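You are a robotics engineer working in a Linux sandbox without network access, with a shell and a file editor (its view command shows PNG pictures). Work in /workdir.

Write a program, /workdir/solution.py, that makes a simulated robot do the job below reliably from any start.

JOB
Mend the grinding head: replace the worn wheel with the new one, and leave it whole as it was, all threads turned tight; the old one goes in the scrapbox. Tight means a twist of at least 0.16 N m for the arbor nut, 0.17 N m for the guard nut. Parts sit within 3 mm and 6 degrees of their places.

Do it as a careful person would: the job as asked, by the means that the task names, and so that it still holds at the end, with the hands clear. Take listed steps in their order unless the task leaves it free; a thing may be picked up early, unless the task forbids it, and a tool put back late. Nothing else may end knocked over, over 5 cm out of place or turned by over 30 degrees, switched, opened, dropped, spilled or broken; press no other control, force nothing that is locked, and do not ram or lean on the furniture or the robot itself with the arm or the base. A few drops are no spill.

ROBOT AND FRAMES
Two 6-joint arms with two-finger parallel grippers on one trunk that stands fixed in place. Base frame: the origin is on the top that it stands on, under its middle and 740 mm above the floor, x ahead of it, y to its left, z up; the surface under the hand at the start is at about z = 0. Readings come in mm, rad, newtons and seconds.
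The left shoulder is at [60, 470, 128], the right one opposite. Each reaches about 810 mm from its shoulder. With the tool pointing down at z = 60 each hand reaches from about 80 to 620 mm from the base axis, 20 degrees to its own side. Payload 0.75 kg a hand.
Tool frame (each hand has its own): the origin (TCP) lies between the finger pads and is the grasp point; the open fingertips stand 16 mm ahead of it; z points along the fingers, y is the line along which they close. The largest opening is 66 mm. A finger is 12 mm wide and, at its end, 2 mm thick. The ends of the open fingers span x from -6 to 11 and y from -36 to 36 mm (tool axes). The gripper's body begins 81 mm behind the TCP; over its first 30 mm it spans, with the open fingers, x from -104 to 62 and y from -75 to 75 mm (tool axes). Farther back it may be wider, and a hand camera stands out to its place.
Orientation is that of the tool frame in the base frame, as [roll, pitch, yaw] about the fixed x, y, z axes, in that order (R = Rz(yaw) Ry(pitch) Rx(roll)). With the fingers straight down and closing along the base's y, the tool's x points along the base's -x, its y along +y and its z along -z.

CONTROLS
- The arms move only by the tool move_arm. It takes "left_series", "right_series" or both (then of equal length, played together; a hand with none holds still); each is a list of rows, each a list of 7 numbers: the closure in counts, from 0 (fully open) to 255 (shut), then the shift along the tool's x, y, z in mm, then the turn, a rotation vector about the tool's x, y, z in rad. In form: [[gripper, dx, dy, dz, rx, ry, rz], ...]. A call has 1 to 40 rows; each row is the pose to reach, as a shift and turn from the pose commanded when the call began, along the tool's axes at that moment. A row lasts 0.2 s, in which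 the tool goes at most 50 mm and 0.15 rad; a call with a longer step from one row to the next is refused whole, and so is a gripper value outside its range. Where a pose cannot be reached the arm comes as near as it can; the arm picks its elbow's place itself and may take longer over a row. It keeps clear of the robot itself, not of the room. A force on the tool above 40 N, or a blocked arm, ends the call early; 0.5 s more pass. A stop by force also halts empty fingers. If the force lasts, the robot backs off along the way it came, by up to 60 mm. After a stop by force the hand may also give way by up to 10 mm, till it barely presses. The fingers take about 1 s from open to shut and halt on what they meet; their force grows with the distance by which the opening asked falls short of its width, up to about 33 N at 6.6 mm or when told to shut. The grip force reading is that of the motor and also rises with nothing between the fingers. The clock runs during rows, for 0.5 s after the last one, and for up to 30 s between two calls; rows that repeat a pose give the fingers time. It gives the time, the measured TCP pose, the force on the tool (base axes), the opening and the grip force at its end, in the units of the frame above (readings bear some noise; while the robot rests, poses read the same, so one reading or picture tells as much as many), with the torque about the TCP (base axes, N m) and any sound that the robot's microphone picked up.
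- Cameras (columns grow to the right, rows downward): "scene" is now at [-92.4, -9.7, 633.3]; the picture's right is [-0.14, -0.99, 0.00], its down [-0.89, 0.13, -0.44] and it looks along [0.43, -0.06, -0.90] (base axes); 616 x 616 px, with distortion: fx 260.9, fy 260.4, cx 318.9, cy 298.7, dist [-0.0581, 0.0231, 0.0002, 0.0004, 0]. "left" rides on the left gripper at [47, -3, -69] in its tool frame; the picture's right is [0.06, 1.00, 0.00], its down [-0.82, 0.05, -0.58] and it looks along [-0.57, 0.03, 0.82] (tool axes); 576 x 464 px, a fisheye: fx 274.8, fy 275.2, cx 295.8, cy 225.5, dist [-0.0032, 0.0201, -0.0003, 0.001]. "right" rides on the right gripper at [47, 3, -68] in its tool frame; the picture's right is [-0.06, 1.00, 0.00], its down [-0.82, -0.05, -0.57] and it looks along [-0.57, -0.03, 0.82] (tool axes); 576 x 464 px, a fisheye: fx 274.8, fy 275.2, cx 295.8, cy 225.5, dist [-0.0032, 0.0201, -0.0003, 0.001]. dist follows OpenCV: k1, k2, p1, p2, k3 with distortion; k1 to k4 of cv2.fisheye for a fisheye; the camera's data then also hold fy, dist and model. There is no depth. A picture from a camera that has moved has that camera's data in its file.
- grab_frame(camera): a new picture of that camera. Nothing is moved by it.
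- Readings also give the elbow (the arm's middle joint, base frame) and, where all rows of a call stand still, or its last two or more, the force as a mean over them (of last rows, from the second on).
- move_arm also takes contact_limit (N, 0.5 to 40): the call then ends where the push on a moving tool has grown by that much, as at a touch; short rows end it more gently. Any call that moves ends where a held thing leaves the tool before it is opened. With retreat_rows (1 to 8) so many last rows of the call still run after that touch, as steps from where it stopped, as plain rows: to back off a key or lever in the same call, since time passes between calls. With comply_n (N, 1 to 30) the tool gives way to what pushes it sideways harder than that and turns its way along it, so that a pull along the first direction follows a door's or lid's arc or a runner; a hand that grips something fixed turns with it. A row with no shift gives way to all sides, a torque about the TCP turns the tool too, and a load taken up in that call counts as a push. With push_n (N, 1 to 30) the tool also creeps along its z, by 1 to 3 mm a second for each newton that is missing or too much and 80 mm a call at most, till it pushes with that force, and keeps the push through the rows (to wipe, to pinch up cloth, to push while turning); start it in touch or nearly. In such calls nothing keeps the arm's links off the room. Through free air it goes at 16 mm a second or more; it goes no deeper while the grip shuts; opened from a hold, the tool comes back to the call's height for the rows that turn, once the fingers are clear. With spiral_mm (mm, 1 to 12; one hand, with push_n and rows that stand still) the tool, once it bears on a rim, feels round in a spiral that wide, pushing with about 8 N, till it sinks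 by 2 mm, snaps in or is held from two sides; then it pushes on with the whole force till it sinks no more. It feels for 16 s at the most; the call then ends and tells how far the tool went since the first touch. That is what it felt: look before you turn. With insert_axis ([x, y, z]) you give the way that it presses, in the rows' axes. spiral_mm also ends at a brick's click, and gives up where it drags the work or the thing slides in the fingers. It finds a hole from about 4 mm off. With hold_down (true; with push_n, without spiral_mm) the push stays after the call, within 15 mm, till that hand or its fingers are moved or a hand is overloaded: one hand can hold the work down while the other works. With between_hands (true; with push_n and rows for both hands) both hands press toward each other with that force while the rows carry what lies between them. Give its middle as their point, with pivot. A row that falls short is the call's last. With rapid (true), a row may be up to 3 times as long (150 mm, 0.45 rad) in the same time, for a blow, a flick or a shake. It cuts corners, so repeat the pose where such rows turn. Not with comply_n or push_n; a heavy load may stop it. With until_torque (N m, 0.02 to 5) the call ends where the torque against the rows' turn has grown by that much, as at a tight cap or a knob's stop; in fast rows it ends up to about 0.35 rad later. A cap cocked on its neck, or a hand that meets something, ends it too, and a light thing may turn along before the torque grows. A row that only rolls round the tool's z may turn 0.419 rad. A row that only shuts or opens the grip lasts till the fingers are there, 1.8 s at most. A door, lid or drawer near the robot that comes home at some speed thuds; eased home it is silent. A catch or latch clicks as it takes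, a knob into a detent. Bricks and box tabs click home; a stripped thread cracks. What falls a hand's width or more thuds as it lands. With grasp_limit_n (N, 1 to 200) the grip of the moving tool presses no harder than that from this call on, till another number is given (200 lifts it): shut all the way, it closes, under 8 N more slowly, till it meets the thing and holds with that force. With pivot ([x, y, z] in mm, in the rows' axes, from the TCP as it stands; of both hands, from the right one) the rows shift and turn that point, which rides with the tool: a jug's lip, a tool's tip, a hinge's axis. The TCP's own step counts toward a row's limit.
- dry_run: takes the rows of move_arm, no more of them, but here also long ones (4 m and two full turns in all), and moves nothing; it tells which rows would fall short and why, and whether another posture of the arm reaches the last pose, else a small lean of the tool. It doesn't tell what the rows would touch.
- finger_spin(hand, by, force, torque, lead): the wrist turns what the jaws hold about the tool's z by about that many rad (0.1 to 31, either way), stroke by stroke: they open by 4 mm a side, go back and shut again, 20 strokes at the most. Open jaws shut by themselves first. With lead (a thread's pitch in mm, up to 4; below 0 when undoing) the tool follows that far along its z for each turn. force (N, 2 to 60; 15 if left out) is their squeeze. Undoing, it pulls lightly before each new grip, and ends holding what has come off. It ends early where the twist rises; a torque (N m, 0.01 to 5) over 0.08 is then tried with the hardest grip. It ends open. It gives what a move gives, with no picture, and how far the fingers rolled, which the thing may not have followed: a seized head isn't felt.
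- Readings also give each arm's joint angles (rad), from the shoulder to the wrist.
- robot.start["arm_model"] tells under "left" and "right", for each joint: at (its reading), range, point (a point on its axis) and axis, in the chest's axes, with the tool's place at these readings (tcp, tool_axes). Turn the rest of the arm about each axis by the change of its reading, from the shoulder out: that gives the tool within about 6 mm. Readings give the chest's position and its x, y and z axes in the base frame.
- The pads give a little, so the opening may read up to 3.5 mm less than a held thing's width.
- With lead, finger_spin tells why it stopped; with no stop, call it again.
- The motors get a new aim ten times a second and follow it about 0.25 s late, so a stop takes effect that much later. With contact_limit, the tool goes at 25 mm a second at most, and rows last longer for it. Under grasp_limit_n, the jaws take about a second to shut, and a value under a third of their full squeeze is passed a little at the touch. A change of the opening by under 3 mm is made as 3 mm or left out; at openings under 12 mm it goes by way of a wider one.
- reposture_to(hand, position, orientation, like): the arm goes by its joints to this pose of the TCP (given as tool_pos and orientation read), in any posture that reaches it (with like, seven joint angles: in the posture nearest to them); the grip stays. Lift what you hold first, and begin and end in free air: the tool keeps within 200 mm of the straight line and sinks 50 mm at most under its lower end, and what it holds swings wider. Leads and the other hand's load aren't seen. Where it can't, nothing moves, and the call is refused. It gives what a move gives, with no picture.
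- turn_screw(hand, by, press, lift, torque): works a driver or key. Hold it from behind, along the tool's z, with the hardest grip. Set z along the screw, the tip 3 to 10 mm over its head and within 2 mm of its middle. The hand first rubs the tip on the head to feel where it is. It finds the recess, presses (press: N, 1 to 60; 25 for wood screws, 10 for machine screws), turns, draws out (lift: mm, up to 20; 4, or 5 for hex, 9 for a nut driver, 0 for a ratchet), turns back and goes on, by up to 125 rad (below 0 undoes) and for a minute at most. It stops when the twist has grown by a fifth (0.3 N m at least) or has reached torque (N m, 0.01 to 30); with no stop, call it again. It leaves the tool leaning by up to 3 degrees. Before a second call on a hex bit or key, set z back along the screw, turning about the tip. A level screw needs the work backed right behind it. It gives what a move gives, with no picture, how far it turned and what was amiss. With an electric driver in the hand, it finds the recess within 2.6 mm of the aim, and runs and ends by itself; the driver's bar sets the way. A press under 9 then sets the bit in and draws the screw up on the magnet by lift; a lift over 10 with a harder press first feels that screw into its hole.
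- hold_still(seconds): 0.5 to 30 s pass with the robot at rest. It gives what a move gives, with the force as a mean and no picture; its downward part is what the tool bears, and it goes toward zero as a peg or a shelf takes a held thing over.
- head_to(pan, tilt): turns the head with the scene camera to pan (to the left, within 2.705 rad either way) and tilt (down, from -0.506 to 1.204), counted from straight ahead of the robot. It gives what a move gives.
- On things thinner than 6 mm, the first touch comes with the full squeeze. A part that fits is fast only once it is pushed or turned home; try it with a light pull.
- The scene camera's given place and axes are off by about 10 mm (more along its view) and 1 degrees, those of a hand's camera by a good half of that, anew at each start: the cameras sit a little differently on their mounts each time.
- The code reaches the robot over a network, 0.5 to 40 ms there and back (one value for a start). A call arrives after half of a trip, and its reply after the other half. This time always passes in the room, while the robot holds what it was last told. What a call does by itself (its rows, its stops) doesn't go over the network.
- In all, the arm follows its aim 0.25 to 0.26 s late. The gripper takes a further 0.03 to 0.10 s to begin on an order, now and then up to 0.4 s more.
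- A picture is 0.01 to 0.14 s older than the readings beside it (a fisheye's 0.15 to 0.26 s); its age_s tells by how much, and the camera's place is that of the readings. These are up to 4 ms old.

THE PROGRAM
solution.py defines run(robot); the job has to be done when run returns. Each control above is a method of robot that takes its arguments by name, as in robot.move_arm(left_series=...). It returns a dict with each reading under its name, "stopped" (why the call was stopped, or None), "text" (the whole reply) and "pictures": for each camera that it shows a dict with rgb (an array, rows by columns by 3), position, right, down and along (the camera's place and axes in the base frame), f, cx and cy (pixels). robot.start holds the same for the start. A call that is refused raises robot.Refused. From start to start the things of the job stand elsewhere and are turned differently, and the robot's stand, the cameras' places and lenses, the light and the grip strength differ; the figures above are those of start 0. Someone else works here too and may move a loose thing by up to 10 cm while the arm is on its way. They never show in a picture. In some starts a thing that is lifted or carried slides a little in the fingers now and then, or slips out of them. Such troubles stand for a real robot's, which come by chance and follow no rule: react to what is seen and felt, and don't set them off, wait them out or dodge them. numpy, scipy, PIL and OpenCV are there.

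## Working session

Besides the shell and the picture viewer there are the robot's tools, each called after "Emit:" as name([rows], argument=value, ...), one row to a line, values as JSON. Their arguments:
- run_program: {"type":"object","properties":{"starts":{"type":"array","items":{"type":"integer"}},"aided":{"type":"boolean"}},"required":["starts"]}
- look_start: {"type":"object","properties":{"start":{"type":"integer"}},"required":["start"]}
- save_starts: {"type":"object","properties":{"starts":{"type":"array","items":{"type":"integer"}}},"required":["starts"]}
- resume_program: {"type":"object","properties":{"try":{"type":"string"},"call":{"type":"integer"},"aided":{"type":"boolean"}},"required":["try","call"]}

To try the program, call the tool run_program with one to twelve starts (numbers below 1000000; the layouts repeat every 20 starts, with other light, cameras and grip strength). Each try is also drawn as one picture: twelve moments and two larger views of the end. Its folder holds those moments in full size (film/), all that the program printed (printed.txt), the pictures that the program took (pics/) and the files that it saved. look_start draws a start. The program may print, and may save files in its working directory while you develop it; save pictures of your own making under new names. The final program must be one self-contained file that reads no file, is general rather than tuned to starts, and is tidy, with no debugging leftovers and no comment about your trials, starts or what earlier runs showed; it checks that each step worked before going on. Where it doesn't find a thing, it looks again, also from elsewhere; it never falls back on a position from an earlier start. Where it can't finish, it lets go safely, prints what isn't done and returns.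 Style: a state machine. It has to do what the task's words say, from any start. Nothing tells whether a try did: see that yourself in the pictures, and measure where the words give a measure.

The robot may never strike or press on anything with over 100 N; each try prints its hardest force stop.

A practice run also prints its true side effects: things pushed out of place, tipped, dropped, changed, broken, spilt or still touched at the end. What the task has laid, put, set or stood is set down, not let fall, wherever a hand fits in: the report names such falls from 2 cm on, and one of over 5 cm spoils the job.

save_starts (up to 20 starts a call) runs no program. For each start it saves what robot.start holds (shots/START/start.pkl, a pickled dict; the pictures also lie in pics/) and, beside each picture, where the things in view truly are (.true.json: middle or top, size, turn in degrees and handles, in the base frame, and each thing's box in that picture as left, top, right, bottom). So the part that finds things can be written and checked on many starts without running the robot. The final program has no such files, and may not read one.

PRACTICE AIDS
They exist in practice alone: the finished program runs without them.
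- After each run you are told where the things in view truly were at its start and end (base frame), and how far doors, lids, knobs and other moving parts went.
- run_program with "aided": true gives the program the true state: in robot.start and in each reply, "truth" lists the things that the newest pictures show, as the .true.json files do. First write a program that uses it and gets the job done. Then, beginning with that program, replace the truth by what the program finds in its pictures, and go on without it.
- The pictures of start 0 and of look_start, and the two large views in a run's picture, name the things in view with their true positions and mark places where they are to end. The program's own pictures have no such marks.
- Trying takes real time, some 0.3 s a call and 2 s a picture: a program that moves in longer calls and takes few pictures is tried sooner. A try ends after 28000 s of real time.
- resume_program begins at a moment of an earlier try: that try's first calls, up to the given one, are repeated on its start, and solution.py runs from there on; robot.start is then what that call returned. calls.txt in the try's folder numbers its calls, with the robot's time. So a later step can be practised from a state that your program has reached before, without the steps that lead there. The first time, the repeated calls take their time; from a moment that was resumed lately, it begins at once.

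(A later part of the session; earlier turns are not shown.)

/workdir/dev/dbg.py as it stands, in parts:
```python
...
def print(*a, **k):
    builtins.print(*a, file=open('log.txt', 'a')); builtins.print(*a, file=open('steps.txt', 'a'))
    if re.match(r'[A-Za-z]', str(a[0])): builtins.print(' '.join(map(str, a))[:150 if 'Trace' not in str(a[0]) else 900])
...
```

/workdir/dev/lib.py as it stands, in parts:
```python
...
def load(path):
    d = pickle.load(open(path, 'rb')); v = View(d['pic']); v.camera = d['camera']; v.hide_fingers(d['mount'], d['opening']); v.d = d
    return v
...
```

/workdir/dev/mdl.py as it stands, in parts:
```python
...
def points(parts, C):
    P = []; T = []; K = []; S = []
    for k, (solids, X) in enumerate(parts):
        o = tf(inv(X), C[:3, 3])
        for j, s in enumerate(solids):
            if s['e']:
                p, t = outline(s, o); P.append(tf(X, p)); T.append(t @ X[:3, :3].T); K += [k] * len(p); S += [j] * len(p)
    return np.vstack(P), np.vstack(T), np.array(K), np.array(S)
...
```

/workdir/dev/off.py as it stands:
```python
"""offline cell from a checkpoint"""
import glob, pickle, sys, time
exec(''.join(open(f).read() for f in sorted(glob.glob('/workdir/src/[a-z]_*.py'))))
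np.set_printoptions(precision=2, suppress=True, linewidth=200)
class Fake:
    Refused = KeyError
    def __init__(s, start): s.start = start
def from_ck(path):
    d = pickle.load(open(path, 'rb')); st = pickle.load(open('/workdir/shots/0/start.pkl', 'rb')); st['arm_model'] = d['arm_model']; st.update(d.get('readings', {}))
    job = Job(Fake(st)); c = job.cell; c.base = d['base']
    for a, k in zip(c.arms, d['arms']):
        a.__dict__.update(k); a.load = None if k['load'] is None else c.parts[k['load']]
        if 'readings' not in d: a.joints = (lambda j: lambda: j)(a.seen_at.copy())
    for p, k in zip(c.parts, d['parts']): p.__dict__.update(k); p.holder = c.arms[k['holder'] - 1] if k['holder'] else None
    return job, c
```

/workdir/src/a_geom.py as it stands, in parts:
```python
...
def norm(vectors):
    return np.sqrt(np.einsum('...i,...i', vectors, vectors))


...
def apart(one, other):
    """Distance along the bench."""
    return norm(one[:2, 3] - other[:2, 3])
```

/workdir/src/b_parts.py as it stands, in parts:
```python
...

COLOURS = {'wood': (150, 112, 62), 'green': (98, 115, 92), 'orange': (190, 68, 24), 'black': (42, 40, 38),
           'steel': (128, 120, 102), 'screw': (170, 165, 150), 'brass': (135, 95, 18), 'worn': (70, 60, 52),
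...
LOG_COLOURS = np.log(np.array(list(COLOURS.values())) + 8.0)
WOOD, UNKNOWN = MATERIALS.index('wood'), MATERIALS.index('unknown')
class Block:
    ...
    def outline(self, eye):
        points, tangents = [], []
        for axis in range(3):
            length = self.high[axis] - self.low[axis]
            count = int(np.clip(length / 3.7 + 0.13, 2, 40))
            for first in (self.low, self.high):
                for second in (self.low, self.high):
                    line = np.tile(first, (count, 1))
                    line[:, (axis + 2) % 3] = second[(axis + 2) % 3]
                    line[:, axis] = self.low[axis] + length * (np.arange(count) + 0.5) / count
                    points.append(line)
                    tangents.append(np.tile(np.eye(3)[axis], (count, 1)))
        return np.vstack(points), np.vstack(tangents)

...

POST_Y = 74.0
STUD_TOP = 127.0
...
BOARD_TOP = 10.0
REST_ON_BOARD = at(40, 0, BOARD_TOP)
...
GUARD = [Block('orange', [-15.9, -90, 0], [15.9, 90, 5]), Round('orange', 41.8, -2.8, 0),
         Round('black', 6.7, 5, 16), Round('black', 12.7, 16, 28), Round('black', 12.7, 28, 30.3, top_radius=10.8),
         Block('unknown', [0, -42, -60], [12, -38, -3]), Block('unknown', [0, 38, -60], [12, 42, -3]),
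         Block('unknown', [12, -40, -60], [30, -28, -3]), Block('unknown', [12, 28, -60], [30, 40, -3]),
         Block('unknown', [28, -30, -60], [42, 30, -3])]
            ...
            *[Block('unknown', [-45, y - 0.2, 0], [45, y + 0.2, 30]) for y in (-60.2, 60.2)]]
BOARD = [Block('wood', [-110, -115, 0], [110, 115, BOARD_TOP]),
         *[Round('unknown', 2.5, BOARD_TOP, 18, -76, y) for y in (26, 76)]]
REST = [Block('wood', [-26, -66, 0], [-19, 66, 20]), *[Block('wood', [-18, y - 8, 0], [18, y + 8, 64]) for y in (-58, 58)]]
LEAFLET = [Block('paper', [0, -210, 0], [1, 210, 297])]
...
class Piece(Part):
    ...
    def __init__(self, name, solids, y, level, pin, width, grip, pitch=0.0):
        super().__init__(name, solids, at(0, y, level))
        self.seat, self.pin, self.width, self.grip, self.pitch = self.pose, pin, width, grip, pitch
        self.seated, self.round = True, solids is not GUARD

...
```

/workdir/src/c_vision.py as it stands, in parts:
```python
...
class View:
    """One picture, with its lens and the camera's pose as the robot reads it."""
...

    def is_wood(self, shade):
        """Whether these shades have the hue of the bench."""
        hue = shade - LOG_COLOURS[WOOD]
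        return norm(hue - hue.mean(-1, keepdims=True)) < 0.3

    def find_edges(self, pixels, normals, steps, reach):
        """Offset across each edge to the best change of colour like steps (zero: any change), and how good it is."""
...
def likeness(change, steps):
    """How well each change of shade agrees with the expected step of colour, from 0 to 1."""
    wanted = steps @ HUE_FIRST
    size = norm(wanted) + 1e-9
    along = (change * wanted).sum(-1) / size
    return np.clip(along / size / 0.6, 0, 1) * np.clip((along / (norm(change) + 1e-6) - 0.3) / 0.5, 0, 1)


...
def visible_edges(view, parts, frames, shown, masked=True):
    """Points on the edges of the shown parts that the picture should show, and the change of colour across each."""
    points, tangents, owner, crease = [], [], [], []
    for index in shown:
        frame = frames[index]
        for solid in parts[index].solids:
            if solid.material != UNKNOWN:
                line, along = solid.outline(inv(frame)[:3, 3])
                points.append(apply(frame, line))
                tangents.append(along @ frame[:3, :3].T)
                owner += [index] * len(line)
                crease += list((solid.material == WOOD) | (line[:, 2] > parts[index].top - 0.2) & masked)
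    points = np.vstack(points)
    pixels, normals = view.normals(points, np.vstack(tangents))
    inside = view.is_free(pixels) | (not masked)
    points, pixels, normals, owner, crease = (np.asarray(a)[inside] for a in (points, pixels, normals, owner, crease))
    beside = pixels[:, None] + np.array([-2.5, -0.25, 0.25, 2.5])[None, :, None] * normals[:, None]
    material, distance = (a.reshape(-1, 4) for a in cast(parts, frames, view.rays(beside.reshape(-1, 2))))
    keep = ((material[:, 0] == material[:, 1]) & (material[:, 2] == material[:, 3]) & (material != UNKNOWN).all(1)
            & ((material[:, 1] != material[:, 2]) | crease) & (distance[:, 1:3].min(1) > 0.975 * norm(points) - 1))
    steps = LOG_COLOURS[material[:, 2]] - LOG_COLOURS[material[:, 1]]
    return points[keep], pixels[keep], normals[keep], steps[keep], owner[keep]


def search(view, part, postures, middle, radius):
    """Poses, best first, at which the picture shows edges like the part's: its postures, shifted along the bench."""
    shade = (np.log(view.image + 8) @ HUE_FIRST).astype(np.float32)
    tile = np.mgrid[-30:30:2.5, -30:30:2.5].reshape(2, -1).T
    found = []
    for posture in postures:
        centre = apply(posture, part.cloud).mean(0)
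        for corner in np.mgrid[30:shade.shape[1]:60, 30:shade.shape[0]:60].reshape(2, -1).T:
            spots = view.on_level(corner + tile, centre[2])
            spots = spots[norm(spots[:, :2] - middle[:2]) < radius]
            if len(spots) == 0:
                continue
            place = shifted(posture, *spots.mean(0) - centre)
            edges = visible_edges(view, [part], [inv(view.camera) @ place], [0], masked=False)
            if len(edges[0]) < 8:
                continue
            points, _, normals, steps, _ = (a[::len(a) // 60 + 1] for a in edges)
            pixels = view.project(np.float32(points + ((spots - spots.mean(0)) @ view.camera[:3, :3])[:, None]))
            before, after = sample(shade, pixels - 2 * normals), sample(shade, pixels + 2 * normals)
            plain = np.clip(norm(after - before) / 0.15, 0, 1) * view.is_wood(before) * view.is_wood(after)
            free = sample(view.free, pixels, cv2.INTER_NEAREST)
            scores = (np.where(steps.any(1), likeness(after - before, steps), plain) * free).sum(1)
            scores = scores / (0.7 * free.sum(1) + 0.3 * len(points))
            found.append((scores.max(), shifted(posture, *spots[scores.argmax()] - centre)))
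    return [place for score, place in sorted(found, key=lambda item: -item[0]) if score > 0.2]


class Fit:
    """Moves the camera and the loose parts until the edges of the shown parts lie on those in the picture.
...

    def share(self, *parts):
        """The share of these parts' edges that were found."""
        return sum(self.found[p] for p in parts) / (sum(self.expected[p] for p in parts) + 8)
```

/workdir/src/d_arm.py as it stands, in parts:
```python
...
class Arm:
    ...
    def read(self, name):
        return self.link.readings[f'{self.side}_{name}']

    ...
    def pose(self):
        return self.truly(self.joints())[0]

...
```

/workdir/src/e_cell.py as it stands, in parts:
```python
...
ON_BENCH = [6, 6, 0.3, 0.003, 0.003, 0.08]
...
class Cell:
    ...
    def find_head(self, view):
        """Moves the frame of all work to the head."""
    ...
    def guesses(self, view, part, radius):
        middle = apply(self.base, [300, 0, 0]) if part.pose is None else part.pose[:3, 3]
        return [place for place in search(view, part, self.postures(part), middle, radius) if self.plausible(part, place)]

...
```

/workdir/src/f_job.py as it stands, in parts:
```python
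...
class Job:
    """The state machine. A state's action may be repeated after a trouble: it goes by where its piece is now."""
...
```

```bash
cd /workdir; python3 - <<'E'
def sub(f,a,b,n=1):
    s=open(f).read(); assert a in s,(f,a); open(f,'w').write(s.replace(a,b,n))
f='src/b_parts.py'
sub(f,"COLOURS = {'wood': (150, 112, 62), 'green'","COLOURS = {'wood': (150, 112, 62), 'lit wood': (188, 140, 78), 'green'")
sub(f,'''        for axis in range(3):
            length = self.high[axis] - self.low[axis]
            count = int(np.clip(length / 3.7 + 0.13, 2, 40))
            for first in (self.low, self.high):
                for second in (self.low, self.high):
                    line = np.tile(first, (count, 1))
                    line[:, (axis + 2) % 3] = second[(axis + 2) % 3]
                    line[:, axis] = self.low[axis] + length * (np.arange(count) + 0.5) / count
                    points.append(line)
                    tangents.append(np.tile(np.eye(3)[axis], (count, 1)))
''','''        flat = self.high[2] - self.low[2] < 0.5
        for axis in range(3 - flat):
            length = self.high[axis] - self.low[axis]
            count = int(np.clip(length / 3.7 + 0.13, 2, 40))
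            for first in (self.low, self.high):
                for second in (self.low, self.high):
                    line = np.tile(first, (count, 1))
                    line[:, (axis + 2) % 3] = second[(axis + 2) % 3]
                    line[:, axis] = self.low[axis] + length * (np.arange(count) + 0.5) / count
                    if not flat or line[0, 2] == self.high[2]:
                        points.append(line)
                        tangents.append(np.tile(np.eye(3)[axis], (count, 1)))
''')
sub(f,'''POST_Y = 74.0''','''def timber(low, high):
    """A wooden block; it stands out from the bench only by its brighter top."""
    return [Block('wood', low, high), Block('lit wood', [*low[:2], high[2]], [*high[:2], high[2] + 0.01])]


POST_Y = 74.0''')
sub(f,"BOARD = [Block('wood', [-110, -115, 0], [110, 115, BOARD_TOP]),","BOARD = [*timber([-110, -115, 0], [110, 115, BOARD_TOP]),")
sub(f,"REST = [Block('wood', [-26, -66, 0], [-19, 66, 20]), *[Block('wood', [-18, y - 8, 0], [18, y + 8, 64]) for y in (-58, 58)]]",
 "REST = timber([-26, -66, 0], [-19, 66, 20]) + timber([-18, -66, 0], [18, -50, 64]) + timber([-18, 50, 0], [18, 66, 64])")
sub(f,"        self.seated, self.round = True, solids is not GUARD","        self.seated, self.round, self.gripped = True, solids is not GUARD, None")
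f='src/c_vision.py'
sub(f,'''    def is_wood(self, shade):
        """Whether these shades have the hue of the bench."""
        hue = shade - LOG_COLOURS[WOOD]
        return norm(hue - hue.mean(-1, keepdims=True)) < 0.3

''','')
sub(f,"            if solid.material != UNKNOWN:","            if solid.material not in (WOOD, UNKNOWN):")
sub(f,"crease += list((solid.material == WOOD) | (line[:, 2] > parts[index].top - 0.2) & masked)","crease += list((line[:, 2] > parts[index].top - 0.2) & masked)")
sub(f,'''            plain = np.clip(norm(after - before) / 0.15, 0, 1) * view.is_wood(before) * view.is_wood(after)
''','')
sub(f,"scores = (np.where(steps.any(1), likeness(after - before, steps), plain) * free).sum(1)","scores = (likeness(after - before, steps) * free).sum(1)")
sub(f,'''    def share(self, *parts):''','''    def evidence(self, part):
        return self.found[part] - 0.35 * self.expected[part]

    def share(self, *parts):''')
E
cat > dev/t7.py <<'E'
"""scene: board, rest, wheel, box on the saved survey pictures"""
import sys; sys.path.insert(0,'dev')
from off import *
import json
np.set_printoptions(precision=1)
for run in sorted(glob.glob(f'runs/{sys.argv[1]}_*')):
    s=int(run.split('start')[1]); st=pickle.load(open('shots/0/start.pkl','rb')); c=Job(Fake(st)).cell
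    f=sorted(glob.glob(run+'/pics/00[5-9]_scene.png'))[0]; j=json.load(open(f[:-3]+'json')); j['rgb']=cv2.imread(f)[...,::-1].copy()
    v=View(j); t=time.time(); c.find_head(v); out=[]
    tr={x['name']:np.array(x['centre']) for x in pickle.load(open(run+'/v001.pkl','rb'))['truth0'] if 'centre' in x}; h=tr['wheel guard']*[1,1,0]
    for p,truth in ((c.board,h+[50,250,0]),(c.rest,h+[90,250,0]),(c.box,tr['scrapbox']),(c.new_wheel,tr['new wheel'])):
        if p is c.rest: p.pose=c.board.pose@REST_ON_BOARD
        fits=[Fit(v,{p:q},[p],{p:ON_BENCH},np.eye(6)*1e-8,(4,3,3)) for q in c.guesses(v,p,480 if p is not c.rest else 140)[:12]]
        fits.sort(key=lambda f:-f.evidence(p)); b=fits[0]; p.pose=b.poses[p]; o=[f for f in fits if apart(f.poses[p],p.pose)>15]
        out.append(f"{p.name[:5]} {(truth-h-p.pose[:3,3])[:2]} {b.found[p]}/{b.expected[p]} ({o[0].found[p] if o else 0}/{o[0].expected[p] if o else 0})")
    print(s,*out,f'{time.time()-t:.0f}s')
E
python3 dev/t7.py 012
```

```text
0 board [ 4.5 -1.4] 145/160 (95/160) guard [4.7 0.4] 42/52 (21/53) scrap [ 6.5 -8.2] 92/175 (91/215) new w [ 2.3 -0.9] 147/168 (35/116) 6s
1 board [ 43.4 698.1] 80/160 (69/160) guard [-26.3 798.7] 20/53 (31/96) scrap [ 15.8 -18.7] 113/223 (84/251) new w [ 8.7 -5. ] 143/178 (42/175) 8s
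10 board [ 3.7 -0.5] 136/160 (71/160) guard [134.   10.5] 79/121 (67/120) scrap [ 2.4 -2.4] 89/174 (62/181) new w [ 1.3 -0.8] 137/174 (31/110) 7s
11 board [-2.1 -5.9] 149/160 (80/160) guard [130.8   4.2] 76/125 (71/125) scrap [-4.4 -1.2] 118/172 (74/182) new w [-4. -0.] 169/185 (57/187) 7s
15 board [0.8 0.6] 113/160 (73/160) guard [2.1 2.8] 105/126 (80/126) scrap [ 4.5 -2.2] 114/191 (65/190) new w [2.5 0.1] 172/185 (53/184) 8s
2 board [8.1 1.8] 105/160 (83/160) guard [138.8   1.4] 79/125 (39/53) scrap [  2.6 -14.4] 81/178 (67/166) new w [4.8 0.5] 151/174 (53/185) 6s
3 board [-3.5 -1.7] 148/160 (89/160) guard [-4.1 -3.1] 101/123 (68/123) scrap [-11.2   4.7] 162/197 (100/192) new w [-4.4  3.9] 179/188 (42/149) 8s
4 board [3.6 0.8] 118/160 (106/160) guard [5.4 2.3] 100/126 (79/126) scrap [-0.8 -1.3] 144/218 (110/246) new w [-1.2  0.5] 180/189 (46/152) 7s
5 board [-270.9  246.6] 82/160 (73/160) guard [-378.2  284.1] 27/53 (22/46) scrap [ 14.6 -10.1] 81/192 (82/208) new w [ 8.1 -1.1] 154/176 (35/124) 6s
6 board [-4.8 -5. ] 152/159 (100/159) guard [126.   -9.4] 74/117 (36/48) scrap [-6.4  0.3] 164/190 (94/222) new w [-3.9 -0.5] 157/171 (35/99) 5s
7 board [1.2 0.3] 143/160 (92/160) guard [3.  1.5] 110/124 (82/126) scrap [ 1.5 -2.2] 155/237 (98/243) new w [1.3 0.8] 177/188 (33/146) 8s
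8 board [ 42.3 704.4] 81/160 (78/160) guard [-45.8 814.5] 17/47 (18/53) scrap [ 13.4 -14.2] 105/206 (101/240) new w [16.6 -1.7] 160/187 (38/107) 7s
```

```bash
cd /workdir; wc -l src/*.py dev/*.py; cat src/a_geom.py src/b_parts.py
```

```text
    91 src/a_geom.py
   157 src/b_parts.py
   253 src/c_vision.py
   239 src/d_arm.py
   273 src/e_cell.py
   328 src/f_job.py
    59 dev/ba1.py
    47 dev/base.py
    25 dev/circ.py
    95 dev/dbg.py
    29 dev/e1.py
    35 dev/e2.py
    62 dev/e3.py
    21 dev/err1.py
    21 dev/err2.py
    37 dev/fing0.py
    71 dev/fing1.py
    26 dev/fk.py
    14 dev/fr1.py
    21 dev/fr2.py
    37 dev/geo.py
     9 dev/held.py
    37 dev/kin.py
     8 dev/lg.py
    33 dev/lib.py
   107 dev/mdl.py
    18 dev/mont.py
    15 dev/off.py
    30 dev/slides.py
    20 dev/t1.py
    21 dev/t2.py
    17 dev/t3.py
    17 dev/t4.py
    16 dev/t5.py
    13 dev/t6.py
    16 dev/t7.py
    16 dev/x1.py
    36 dev/x2.py
    36 dev/x3.py
    25 dev/x4.py
    28 dev/x5.py
    16 dev/x6.py
    20 dev/zoom.py
  2495 total
"""Changes the wheel of the grinding head.

All work is done in the frame of the head: origin on the bench under the arbor, y along the guard, z up (mm).
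The hand cameras fit edge models of the parts; that tells where the parts are and corrects the arms' readings.
"""
import cv2
import numpy as np
from scipy.spatial.transform import Rotation

# ---------------------------------------------------------------- geometry

DOWN = np.diag([-1.0, 1.0, -1.0])
UP = np.array([0.0, 0.0, 1.0])


class Trouble(Exception):
    """A step did not work."""


def rot(vector):
    return cv2.Rodrigues(np.asarray(vector, float))[0]


def rotvec(matrix):
    return Rotation.from_matrix(matrix).as_rotvec()


def pose(rotation, position):
    out = np.eye(4)
    out[:3, :3], out[:3, 3] = rotation, position
    return out


def at(x, y, z, yaw=0.0):
    return pose(rot([0, 0, yaw]), [x, y, z])


def spun(frame, angle):
    return pose(rot([0, 0, angle]) @ frame[:3, :3], frame[:3, 3])


def twist(x):
    return pose(rot(x[3:6]), x[:3])


def untwist(frame):
    return np.r_[frame[:3, 3], rotvec(frame[:3, :3])]


def inv(frame):
    return pose(frame[:3, :3].T, -frame[:3, :3].T @ frame[:3, 3])


def apply(frame, points):
    return np.asarray(points, float) @ frame[:3, :3].T + frame[:3, 3]


def shifted(frame, x=0.0, y=0.0, z=0.0):
    return pose(frame[:3, :3], frame[:3, 3] + [x, y, z])


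def hand_down(position, yaw):
    return pose(rot([0, 0, yaw]) @ DOWN, position)


def heading(frame):
    """Turn about the vertical of a part, or of a tool that points down."""
    return np.arctan2(-frame[0, 1], frame[1, 1])


def tilt(frame):
    return np.arccos(min(1.0, abs(frame[2, 2])))


def wrap(angle):
    return (angle + np.pi) % (2 * np.pi) - np.pi


def norm(vectors):
    return np.sqrt(np.einsum('...i,...i', vectors, vectors))


def difference(target, frame):
    return np.r_[target[:3, 3] - frame[:3, 3], rotvec(target[:3, :3] @ frame[:3, :3].T)]


def apart(one, other):
    """Distance along the bench."""
    return norm(one[:2, 3] - other[:2, 3])


# ---------------------------------------------------------------- shapes of the parts

COLOURS = {'wood': (150, 112, 62), 'lit wood': (188, 140, 78), 'green': (98, 115, 92), 'orange': (190, 68, 24), 'black': (42, 40, 38),
           'steel': (128, 120, 102), 'screw': (170, 165, 150), 'brass': (135, 95, 18), 'worn': (70, 60, 52),
           'faded': (62, 66, 70), 'pink': (215, 130, 130), 'blue': (55, 100, 140), 'red': (120, 24, 20),
           'hole': (40, 32, 25), 'paper': (215, 210, 195), 'unknown': (0, 0, 0)}
MATERIALS = list(COLOURS)
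LOG_COLOURS = np.log(np.array(list(COLOURS.values())) + 8.0)
WOOD, UNKNOWN = MATERIALS.index('wood'), MATERIALS.index('unknown')


class Block:
    def __init__(self, material, low, high):
        self.material, self.low, self.high = MATERIALS.index(material), np.array(low, float), np.array(high, float)

    def span(self, origin, rays):
        a, b = (self.low - origin) / rays, (self.high - origin) / rays
        return np.minimum(a, b).max(1), np.maximum(a, b).min(1)

    def outline(self, eye):
        points, tangents = [], []
        flat = self.high[2] - self.low[2] < 0.5
        for axis in range(3 - flat):
            length = self.high[axis] - self.low[axis]
            count = int(np.clip(length / 3.7 + 0.13, 2, 40))
            for first in (self.low, self.high):
                for second in (self.low, self.high):
                    line = np.tile(first, (count, 1))
                    line[:, (axis + 2) % 3] = second[(axis + 2) % 3]
                    line[:, axis] = self.low[axis] + length * (np.arange(count) + 0.5) / count
                    if not flat or line[0, 2] == self.high[2]:
                        points.append(line)
                        tangents.append(np.tile(np.eye(3)[axis], (count, 1)))
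        return np.vstack(points), np.vstack(tangents)

    def cloud(self):
        ticks = [np.linspace(low, high, int((high - low) / 8) + 2) for low, high in zip(self.low, self.high)]
        points = np.stack(np.meshgrid(*ticks), -1).reshape(-1, 3)
        return points[((points == self.low) | (points == self.high)).any(1)]


class Round:
    """An upright cylinder, or a cone where the top has a radius of its own."""

    def __init__(self, material, radius, bottom, top, x=0.0, y=0.0, top_radius=None):
        self.material, self.radius, self.bottom, self.top = MATERIALS.index(material), radius, bottom, top
        self.middle = np.array([x, y], float)
        self.slope = 0.0 if top_radius is None else (top_radius - radius) / (top - bottom)
        self.low, self.high = np.r_[self.middle - radius, bottom], np.r_[self.middle + radius, top]

    def radius_at(self, z):
        return self.radius + self.slope * (z - self.bottom)

    def span(self, origin, rays):
        low, high = (self.bottom - origin[2]) / rays[:, 2], (self.top - origin[2]) / rays[:, 2]
        offset, radius, growth = origin[:2] - self.middle, self.radius_at(origin[2]), self.slope * rays[:, 2]
        a = rays[:, 0] ** 2 + rays[:, 1] ** 2 - growth ** 2
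        b = rays[:, :2] @ offset - radius * growth
        root = np.sqrt(b * b - a * (offset @ offset - radius ** 2))
        enter = np.where((a > 0) | (growth > 0), (-b - root) / a, -np.inf)
        leave = np.where((a > 0) | (growth < 0), (-b + root) / a, np.inf)
        return np.maximum(np.minimum(low, high), enter), np.minimum(np.maximum(low, high), leave)

    def surface(self, angle, z):
        angle, z = np.broadcast_arrays(angle, z)
        radius = self.radius_at(z)
        return np.c_[self.middle[0] + radius * np.cos(angle), self.middle[1] + radius * np.sin(angle), z]

    def outline(self, eye):
        points, tangents = [], []
        angles = np.linspace(0, 2 * np.pi, int(np.clip(self.radius * 3.3 + 0.137, 12, 60)), endpoint=False)
        for z in (self.top, self.bottom)[:1 + (self.top - self.bottom > 0.5)]:
            points.append(self.surface(angles, z))
            tangents.append(np.c_[-np.sin(angles), np.cos(angles), 0 * angles])
        count = int((self.top - self.bottom) / 2.3 + 0.137)
        if count:
            heights = self.bottom + (self.top - self.bottom) * (np.arange(count) + 0.5) / count
            offset = eye[:2] - self.middle
            aside = np.arccos(np.clip(self.radius_at(eye[2]) / (norm(offset) + 1e-6), -1, 1))
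            for angle in np.arctan2(offset[1], offset[0]) + np.array([-aside, aside]):
                points.append(self.surface(angle, heights))
                tangents.append(np.tile([self.slope * np.cos(angle), self.slope * np.sin(angle), 1], (count, 1)))
        return np.vstack(points), np.vstack(tangents)

    def cloud(self):
        angles, heights = np.meshgrid(np.linspace(0, 2 * np.pi, int(self.radius) + 5),
                                      np.linspace(self.bottom, self.top, int((self.top - self.bottom) / 8) + 2))
        return self.surface(angles.ravel(), heights.ravel())


def timber(low, high):
    """A wooden block; it stands out from the bench only by its brighter top."""
    return [Block('wood', low, high), Block('lit wood', [*low[:2], high[2]], [*high[:2], high[2] + 0.01])]


POST_Y = 74.0
STUD_TOP = 127.0
SPINDLE_TOP = 90.0
PLATE_TOP = 13.7
BOARD_TOP = 10.0
REST_ON_BOARD = at(40, 0, BOARD_TOP)
GUARD_ON_REST = at(-1, 0, 64)
BOX_FLOOR = 4.0

HEAD = [Block('green', [-54.3, -99, 0], [54.3, 99, PLATE_TOP]), Round('green', 36, PLATE_TOP, 34, top_radius=32),
        Block('unknown', [-54.5, -48, 0], [-53.3, 48, 12.7]), Block('unknown', [30, -9, 15], [52, 9, 32]),
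        Round('steel', 18, 39, 45), Round('steel', 8, 45, 72), Round('steel', 5, 72, SPINDLE_TOP),
        *[Round('screw', 4.5, PLATE_TOP, 15.4, x, y) for x in (-43.2, 43.2) for y in (-88.2, 88.2)],
        *[Round('steel', 8.9, PLATE_TOP, 105, 0, y) for y in (-POST_Y, POST_Y)],
        *[Round('unknown', 3, 105, STUD_TOP, 0, y) for y in (-POST_Y, POST_Y)]]
GUARD = [Block('orange', [-15.9, -90, 0], [15.9, 90, 5]), Round('orange', 41.8, -2.8, 0),
         Round('black', 6.7, 5, 16), Round('black', 12.7, 16, 28), Round('black', 12.7, 28, 30.3, top_radius=10.8),
         Block('unknown', [0, -42, -60], [12, -38, -3]), Block('unknown', [0, 38, -60], [12, 42, -3]),
         Block('unknown', [12, -40, -60], [30, -28, -3]), Block('unknown', [12, 28, -60], [30, 40, -3]),
         Block('unknown', [28, -30, -60], [42, 30, -3])]
GUARD_NUT = [Round('black', 8.3, 0, 5.9), Round('black', 12.2, 5.9, 16.3), Round('black', 3.7, 16.3, 16.31)]
ARBOR_NUT = [Round('brass', 10, 0, 7.5), Round('brass', 15, 7.5, 17.5), Round('brass', 5.8, 17.5, 17.51)]
FLANGE = [Round('steel', 18, 0, 10), Round('steel', 8.8, 10, 10.01)]
WORN_WHEEL = [Round('worn', 27.5, 0, 19.9), Round('faded', 19.5, 19.9, 19.95), Round('faded', 8.6, 19.95, 19.96)]
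NEW_WHEEL = [Round('pink', 28, 0, 19.5), Round('blue', 19.3, 19.5, 19.55), Round('hole', 8.5, 19.55, 19.6)]
SCRAPBOX = [Block('red', [-60, -60, 0], [60, 60, BOX_FLOOR]),
            *[Block('red', [x - 2, -60, 0], [x + 2, 60, 35]) for x in (-58, 58)],
            *[Block('red', [-60, y - 2, 0], [60, y + 2, 35]) for y in (-58, 58)],
            *[Block('unknown', [x - 0.2, -45, 0], [x + 0.2, 45, 30]) for x in (-60.2, 60.2)],
            *[Block('unknown', [-45, y - 0.2, 0], [45, y + 0.2, 30]) for y in (-60.2, 60.2)]]
BOARD = [*timber([-110, -115, 0], [110, 115, BOARD_TOP]),
         *[Round('unknown', 2.5, BOARD_TOP, 18, -76, y) for y in (26, 76)]]
REST = timber([-26, -66, 0], [-19, 66, 20]) + timber([-18, -66, 0], [18, -50, 64]) + timber([-18, 50, 0], [18, 66, 64])
LEAFLET = [Block('paper', [0, -210, 0], [1, 210, 297])]
LEAFLET_LEAN = twist([0, 0, 0, 0, 0.47, 0])
TRUNK = [Round('unknown', 40, 0, 400)]


class Part:
    """A thing with its shape and its pose: in the head's frame, or in the tool's frame of the arm that holds it."""

    def __init__(self, name, solids, place=None):
        self.name, self.solids, self.pose = name, solids, place
        self.holder, self.seated, self.lost = None, False, False
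        self.cloud = np.vstack([solid.cloud() for solid in solids])
        self.top = self.cloud[:, 2].max()


class Piece(Part):
    """A part that the hands take.

    level: its height on the head. pin: the top of the pin that it slides over. width: what the fingers close on.
    grip: the height of the grasp point over its origin. pitch: that of its thread, if it has one.
    """

    def __init__(self, name, solids, y, level, pin, width, grip, pitch=0.0):
        super().__init__(name, solids, at(0, y, level))
        self.seat, self.pin, self.width, self.grip, self.pitch = self.pose, pin, width, grip, pitch
        self.seated, self.round, self.gripped = True, solids is not GUARD, None

    def over_seat(self):
        return shifted(self.seat, z=self.pin + 4 - self.seat[2, 3])
```

```bash
cd /workdir; cat src/c_vision.py
```

```text
# ---------------------------------------------------------------- pictures

FINGER_EDGES = np.array([[[6.2, 0, 16], [-0.8, 0, 16]], [[-3.1, 0.35, 11.75], [-25.5, 6.6, -50.2]],
                         [[9.05, 3.45, 12.45], [16.8, 20.4, -26.25]], [[9.95, 6.5, -43.1], [16.15, 7.35, -49.7]],
                         [[12.7, 7.6, -55.55], [5.2, 7.35, -55.6]], [[-18.85, 7.75, -62.2], [-18.95, 7.75, -68.5]]])
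FINGER_EDGE_POINTS = (6, 30, 20, 8, 8, 8)
FINGER_EDGE_SIDES = (1, 1, -1, 1, 1, 1)
FINGER_OUTLINE = np.array([[8.5, 0, 16], [-1.7, 0, 16], [-26, 6.6, -51], [-26, 7, -57], [-19, 7.7, -62], [-19, 8, -72],
                           [0, 20, -85], [18, 28, -72], [18, 28, -59], [25, 28, -52], [24, 28, -44], [18.5, 24, -35]])
HUE_FIRST = np.eye(3) - 0.2


class View:
    """One picture, with its lens and the camera's pose as the robot reads it."""

    def __init__(self, picture):
        self.image = cv2.GaussianBlur(picture['rgb'].astype(np.float32), (0, 0), 0.8)
        self.focal = np.array([picture['f'], picture['fy']])
        self.centre = np.array([picture['cx'], picture['cy']])
        self.dist, self.fisheye = np.array(picture['dist']), picture['model'] == 'fisheye'
        axes = np.array([picture['right'], picture['down'], picture['along']]).T
        self.read_pose = pose(Rotation.from_matrix(axes).as_matrix(), picture['position'])
        self.camera = self.read_pose
        self.free = np.zeros(self.image.shape[:2], np.uint8)
        self.free[4:-4, 4:-4] = 1

    def stretch(self, r):
        k, r2 = self.dist, r * r
        return 1 + r2 * (k[0] + r2 * (k[1] + (r2 * (k[2] + r2 * k[3]) if self.fisheye else 0)))

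    def project(self, points):
        side = norm(points[..., :2]) + 1e-9
        angle = np.arctan2(side, points[..., 2])
        r = angle if self.fisheye else np.tan(np.minimum(angle, 1.2))
        return points[..., :2] * (r * self.stretch(r) / side)[..., None] * self.focal + self.centre

    def rays(self, pixels):
        flat = (np.asarray(pixels, float) - self.centre) / self.focal
        r = seen = norm(flat) + 1e-9
        for _ in range(8):
            r = seen / self.stretch(r)
        angle = r if self.fisheye else np.arctan(r)
        return np.concatenate([flat * (np.sin(angle) / seen)[..., None], np.cos(angle)[..., None]], -1)

    def on_level(self, pixels, z):
        rays, eye = self.rays(pixels) @ self.camera[:3, :3].T, self.camera[:3, 3]
        return eye + rays * ((z - eye[2]) / np.minimum(rays[..., 2], -1e-3))[..., None]

    def normals(self, points, tangents):
        pixels = self.project(points)
        along = self.project(points + 0.05 * tangents) - pixels
        along /= norm(along)[:, None] + 1e-12
        return pixels, np.c_[-along[:, 1], along[:, 0]]

    def sensitivity(self, points, normals):
        """How far an edge moves across itself, in pixels, for each mm that its point moves."""
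        here = self.project(points)
        return np.stack([((self.project(points + step) - here) * normals).sum(1) / 1e-3
                         for step in np.eye(3) * 1e-3], 1)

    def hide_fingers(self, mount, opening):
        self.free[:] = 0
        cv2.circle(self.free, tuple(int(c) for c in self.centre), 280, 1, -1)
        self.free[:4] = self.free[-30:] = self.free[:, :4] = self.free[:, -4:] = 0
        outline = np.linspace(FINGER_OUTLINE, np.roll(FINGER_OUTLINE, -1, 0), 8, axis=1).reshape(-1, 3)
        for side in (-1, 1):
            pixels = self.project(apply(inv(mount), (outline + [0, opening / 2, 0]) * [1, side, 1]))
            cv2.fillPoly(self.free, [pixels.round().astype(np.int32)], 0)
            cv2.polylines(self.free, [pixels.round().astype(np.int32)], True, 0, 7)

    def is_free(self, pixels):
        return sample(self.free, pixels[None], cv2.INTER_NEAREST)[0] > 0

    def find_edges(self, pixels, normals, steps, reach):
        """Offset across each edge to the best change of colour like steps (zero: any change), and how good it is."""
        offsets = np.arange(-reach - 3, reach + 4)
        profile = sample(self.image, pixels[:, None] + offsets[None, :, None] * normals[:, None])
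        slope = norm(profile[:, 4:-2] - profile[:, 2:-4])
        shade = np.log(profile + 8) @ HUE_FIRST
        change = (shade[:, 5:-1] + shade[:, 6:] - shade[:, :-6] - shade[:, 1:-5]) / 2
        score = np.where(steps.any(1)[:, None], likeness(change, steps[:, None]), 1) * np.clip(slope / 15, 0, 1)
        score[:, 1:-1] *= (slope[:, 1:-1] >= slope[:, :-2]) & (slope[:, 1:-1] >= slope[:, 2:])
        score[:, [0, -1]] = 0
        best = np.clip(np.argmax(score * np.exp(-0.5 * (offsets[3:-3] / reach) ** 2), 1), 1, 2 * reach - 1)
        before, top, after = (slope[np.arange(len(best)), best + i] for i in (-1, 0, 1))
        fine = np.clip(0.5 * (before - after) / np.minimum(before - 2 * top + after, -1e-9), -1, 1)
        return best - reach + fine, score[np.arange(len(best)), best]


def sample(image, pixels, mode=cv2.INTER_LINEAR):
    return cv2.remap(image, pixels.astype(np.float32), None, mode, borderMode=cv2.BORDER_REPLICATE)


def likeness(change, steps):
    """How well each change of shade agrees with the expected step of colour, from 0 to 1."""
    wanted = steps @ HUE_FIRST
    size = norm(wanted) + 1e-9
    along = (change * wanted).sum(-1) / size
    return np.clip(along / size / 0.6, 0, 1) * np.clip((along / (norm(change) + 1e-6) - 0.3) / 0.5, 0, 1)


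def robust_step(jacobian, offsets, scores, reach, state, stiffness):
    """The change of state that brings the edges onto those found, held by the prior's stiffness; and its spread."""
    step = np.zeros(len(state))
    for scale in np.maximum(reach / np.array([1, 2, 4, 6, 6]), 0.7):
        weights = scores / (1 + ((offsets - jacobian @ step) / scale) ** 2) ** 2 / max(1, scale) ** 2
        spread = np.linalg.inv(jacobian.T @ (jacobian * weights[:, None]) + stiffness)
        step = spread @ (jacobian.T @ (weights * offsets) - stiffness @ state)
    return step, spread


def fit_mount(view, given, opening):
    """The camera's true pose in the tool's frame, from the edges of the open fingers; and the share that fits."""
    lines = [(np.linspace(*edge + [0, opening / 2, 0], count) * [1, side, 1],
              np.tile((edge[1] - edge[0]) * [1, side, 1] * side * inward, (count, 1)) / norm(edge[1] - edge[0]))
             for side in (-1, 1) for edge, count, inward in zip(FINGER_EDGES, FINGER_EDGE_POINTS, FINGER_EDGE_SIDES)]
    points, tangents = (np.vstack(column) for column in zip(*lines))
    local = apply(inv(given), points)
    _, normals = view.normals(local, tangents @ given[:3, :3])
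    shade = np.log(cv2.GaussianBlur(view.image.mean(2), (0, 0), 2.5) + 10)
    gradient = np.dstack([cv2.Sobel(shade, -1, 1, 0), cv2.Sobel(shade, -1, 0, 1)])
    shifts = np.mgrid[-13:13.1:1, -13:13.1:1, -24:24.1:2].reshape(3, -1).T
    contrast = (sample(gradient, view.project(local[None, ::2] - shifts[:, None])) * normals[::2]).sum(2)
    state = np.r_[shifts[np.clip(contrast, -1, 0.8).mean(1).argmax()], 0, 0, 0]
    stiffness = np.diag(np.array([8, 8, 15, 0.012, 0.012, 0.012]) ** -2.0)
    for reach in (7, 5, 4, 3, 3):
        mount = given @ twist(state)
        local = apply(inv(mount), points)
        pixels, normals = view.normals(local, tangents @ mount[:3, :3])
        offsets, scores = view.find_edges(pixels, normals, np.full((len(points), 3), 0.7), reach)
        inside = view.is_free(pixels) & (norm(pixels - view.centre) < 282)
        moves = view.sensitivity(local, normals)
        jacobian = -np.c_[moves, np.cross(local, moves)]
        state = state + robust_step(jacobian, offsets, scores * inside, reach, state, stiffness)[0]
    return given @ twist(state), np.mean(((np.abs(offsets) < 0.7) & (scores > 0.2))[inside])


def cast(parts, frames, rays):
    """Material and distance of what each ray from the camera meets first; frames are the parts' poses as it sees them."""
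    material, distance = np.full(len(rays), WOOD), np.full(len(rays), np.inf)
    with np.errstate(all='ignore'):
        for part, frame in zip(parts, frames):
            origin, local = inv(frame)[:3, 3], rays @ frame[:3, :3]
            for solid in part.solids:
                enter, leave = solid.span(origin, local)
                nearer = (enter <= leave) & (enter > 0) & (enter < distance)
                material[nearer], distance[nearer] = solid.material, enter[nearer]
    return material, distance


def visible_edges(view, parts, frames, shown, masked=True):
    """Points on the edges of the shown parts that the picture should show, and the change of colour across each."""
    points, tangents, owner, crease = [], [], [], []
    for index in shown:
        frame = frames[index]
        for solid in parts[index].solids:
            if solid.material not in (WOOD, UNKNOWN):
                line, along = solid.outline(inv(frame)[:3, 3])
                points.append(apply(frame, line))
                tangents.append(along @ frame[:3, :3].T)
                owner += [index] * len(line)
                crease += list((line[:, 2] > parts[index].top - 0.2) & masked)
    points = np.vstack(points)
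    pixels, normals = view.normals(points, np.vstack(tangents))
    inside = view.is_free(pixels) | (not masked)
    points, pixels, normals, owner, crease = (np.asarray(a)[inside] for a in (points, pixels, normals, owner, crease))
    beside = pixels[:, None] + np.array([-2.5, -0.25, 0.25, 2.5])[None, :, None] * normals[:, None]
    material, distance = (a.reshape(-1, 4) for a in cast(parts, frames, view.rays(beside.reshape(-1, 2))))
    keep = ((material[:, 0] == material[:, 1]) & (material[:, 2] == material[:, 3]) & (material != UNKNOWN).all(1)
            & ((material[:, 1] != material[:, 2]) | crease) & (distance[:, 1:3].min(1) > 0.975 * norm(points) - 1))
    steps = LOG_COLOURS[material[:, 2]] - LOG_COLOURS[material[:, 1]]
    return points[keep], pixels[keep], normals[keep], steps[keep], owner[keep]


def search(view, part, postures, middle, radius):
    """Poses, best first, at which the picture shows edges like the part's: its postures, shifted along the bench."""
    shade = (np.log(view.image + 8) @ HUE_FIRST).astype(np.float32)
    tile = np.mgrid[-30:30:2.5, -30:30:2.5].reshape(2, -1).T
    found = []
    for posture in postures:
        centre = apply(posture, part.cloud).mean(0)
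        for corner in np.mgrid[30:shade.shape[1]:60, 30:shade.shape[0]:60].reshape(2, -1).T:
            spots = view.on_level(corner + tile, centre[2])
            spots = spots[norm(spots[:, :2] - middle[:2]) < radius]
            if len(spots) == 0:
                continue
            place = shifted(posture, *spots.mean(0) - centre)
            edges = visible_edges(view, [part], [inv(view.camera) @ place], [0], masked=False)
            if len(edges[0]) < 8:
                continue
            points, _, normals, steps, _ = (a[::len(a) // 60 + 1] for a in edges)
            pixels = view.project(np.float32(points + ((spots - spots.mean(0)) @ view.camera[:3, :3])[:, None]))
            before, after = sample(shade, pixels - 2 * normals), sample(shade, pixels + 2 * normals)
            free = sample(view.free, pixels, cv2.INTER_NEAREST)
            scores = (likeness(after - before, steps) * free).sum(1)
            scores = scores / (0.7 * free.sum(1) + 0.3 * len(points))
            found.append((scores.max(), shifted(posture, *spots[scores.argmax()] - centre)))
    return [place for score, place in sorted(found, key=lambda item: -item[0]) if score > 0.2]


class Fit:
    """Moves the camera and the loose parts until the edges of the shown parts lie on those in the picture.

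    poses gives each part's pose: in the head's frame, or in the camera's for the part named as held.
    loose gives for each part that may move its spread along and about its own axes.
    """

    def __init__(self, view, poses, shown, loose, camera_spread, reaches, held=None, first_guess=None):
        parts = list(poses)
        movers = list(loose)
        stiffness = np.diag(np.concatenate([np.zeros(6)] + [np.array(loose[p], float) ** -2.0 for p in movers]))
        stiffness[:6, :6] = np.linalg.inv(camera_spread)
        state = np.zeros(len(stiffness))
        if first_guess is not None:
            state[:6] = first_guess
        self.found, self.expected = dict.fromkeys(parts, 0), dict.fromkeys(parts, 0)
        spread = np.linalg.inv(stiffness)
        for reach in (*reaches, None):
            self.shift, self.spread = state[:6], spread[:6, :6]
            self.camera = view.camera @ twist(self.shift)
            self.poses = dict(poses)
            self.poses.update({p: poses[p] @ twist(state[6 * i + 6:6 * i + 12]) for i, p in enumerate(movers)})
            frames = [self.poses[p] if p is held else inv(self.camera) @ self.poses[p] for p in parts]
            points, pixels, normals, steps, owner = visible_edges(view, parts, frames, [parts.index(p) for p in shown])
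            if len(points) < 8:
                return
            offsets, scores = view.find_edges(pixels, normals, steps, reach or 3)
            if reach is None:
                break
            moves = view.sensitivity(points, normals)
            jacobian = np.zeros((len(points), len(state)))
            jacobian[:, :6] = -np.c_[moves, np.cross(points, moves)]
            if held in poses:
                jacobian[owner == parts.index(held), :6] = 0
            for i, part in enumerate(movers):
                mine, frame = owner == parts.index(part), frames[parts.index(part)]
                local = moves[mine] @ frame[:3, :3]
                jacobian[mine, 6 * i + 6:6 * i + 12] = np.c_[local, np.cross(apply(inv(frame), points[mine]), local)]
            step, spread = robust_step(jacobian, offsets, scores, reach, state, stiffness)
            state = state + step
        good = (np.abs(offsets) < 1.3) & (scores > 0.3)
        self.marks = pixels, offsets, scores
        for index, part in enumerate(parts):
            self.found[part], self.expected[part] = int(good[owner == index].sum()), int((owner == index).sum())

    def evidence(self, part):
        return self.found[part] - 0.35 * self.expected[part]

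    def share(self, *parts):
        """The share of these parts' edges that were found."""
        return sum(self.found[p] for p in parts) / (sum(self.expected[p] for p in parts) + 8)
```

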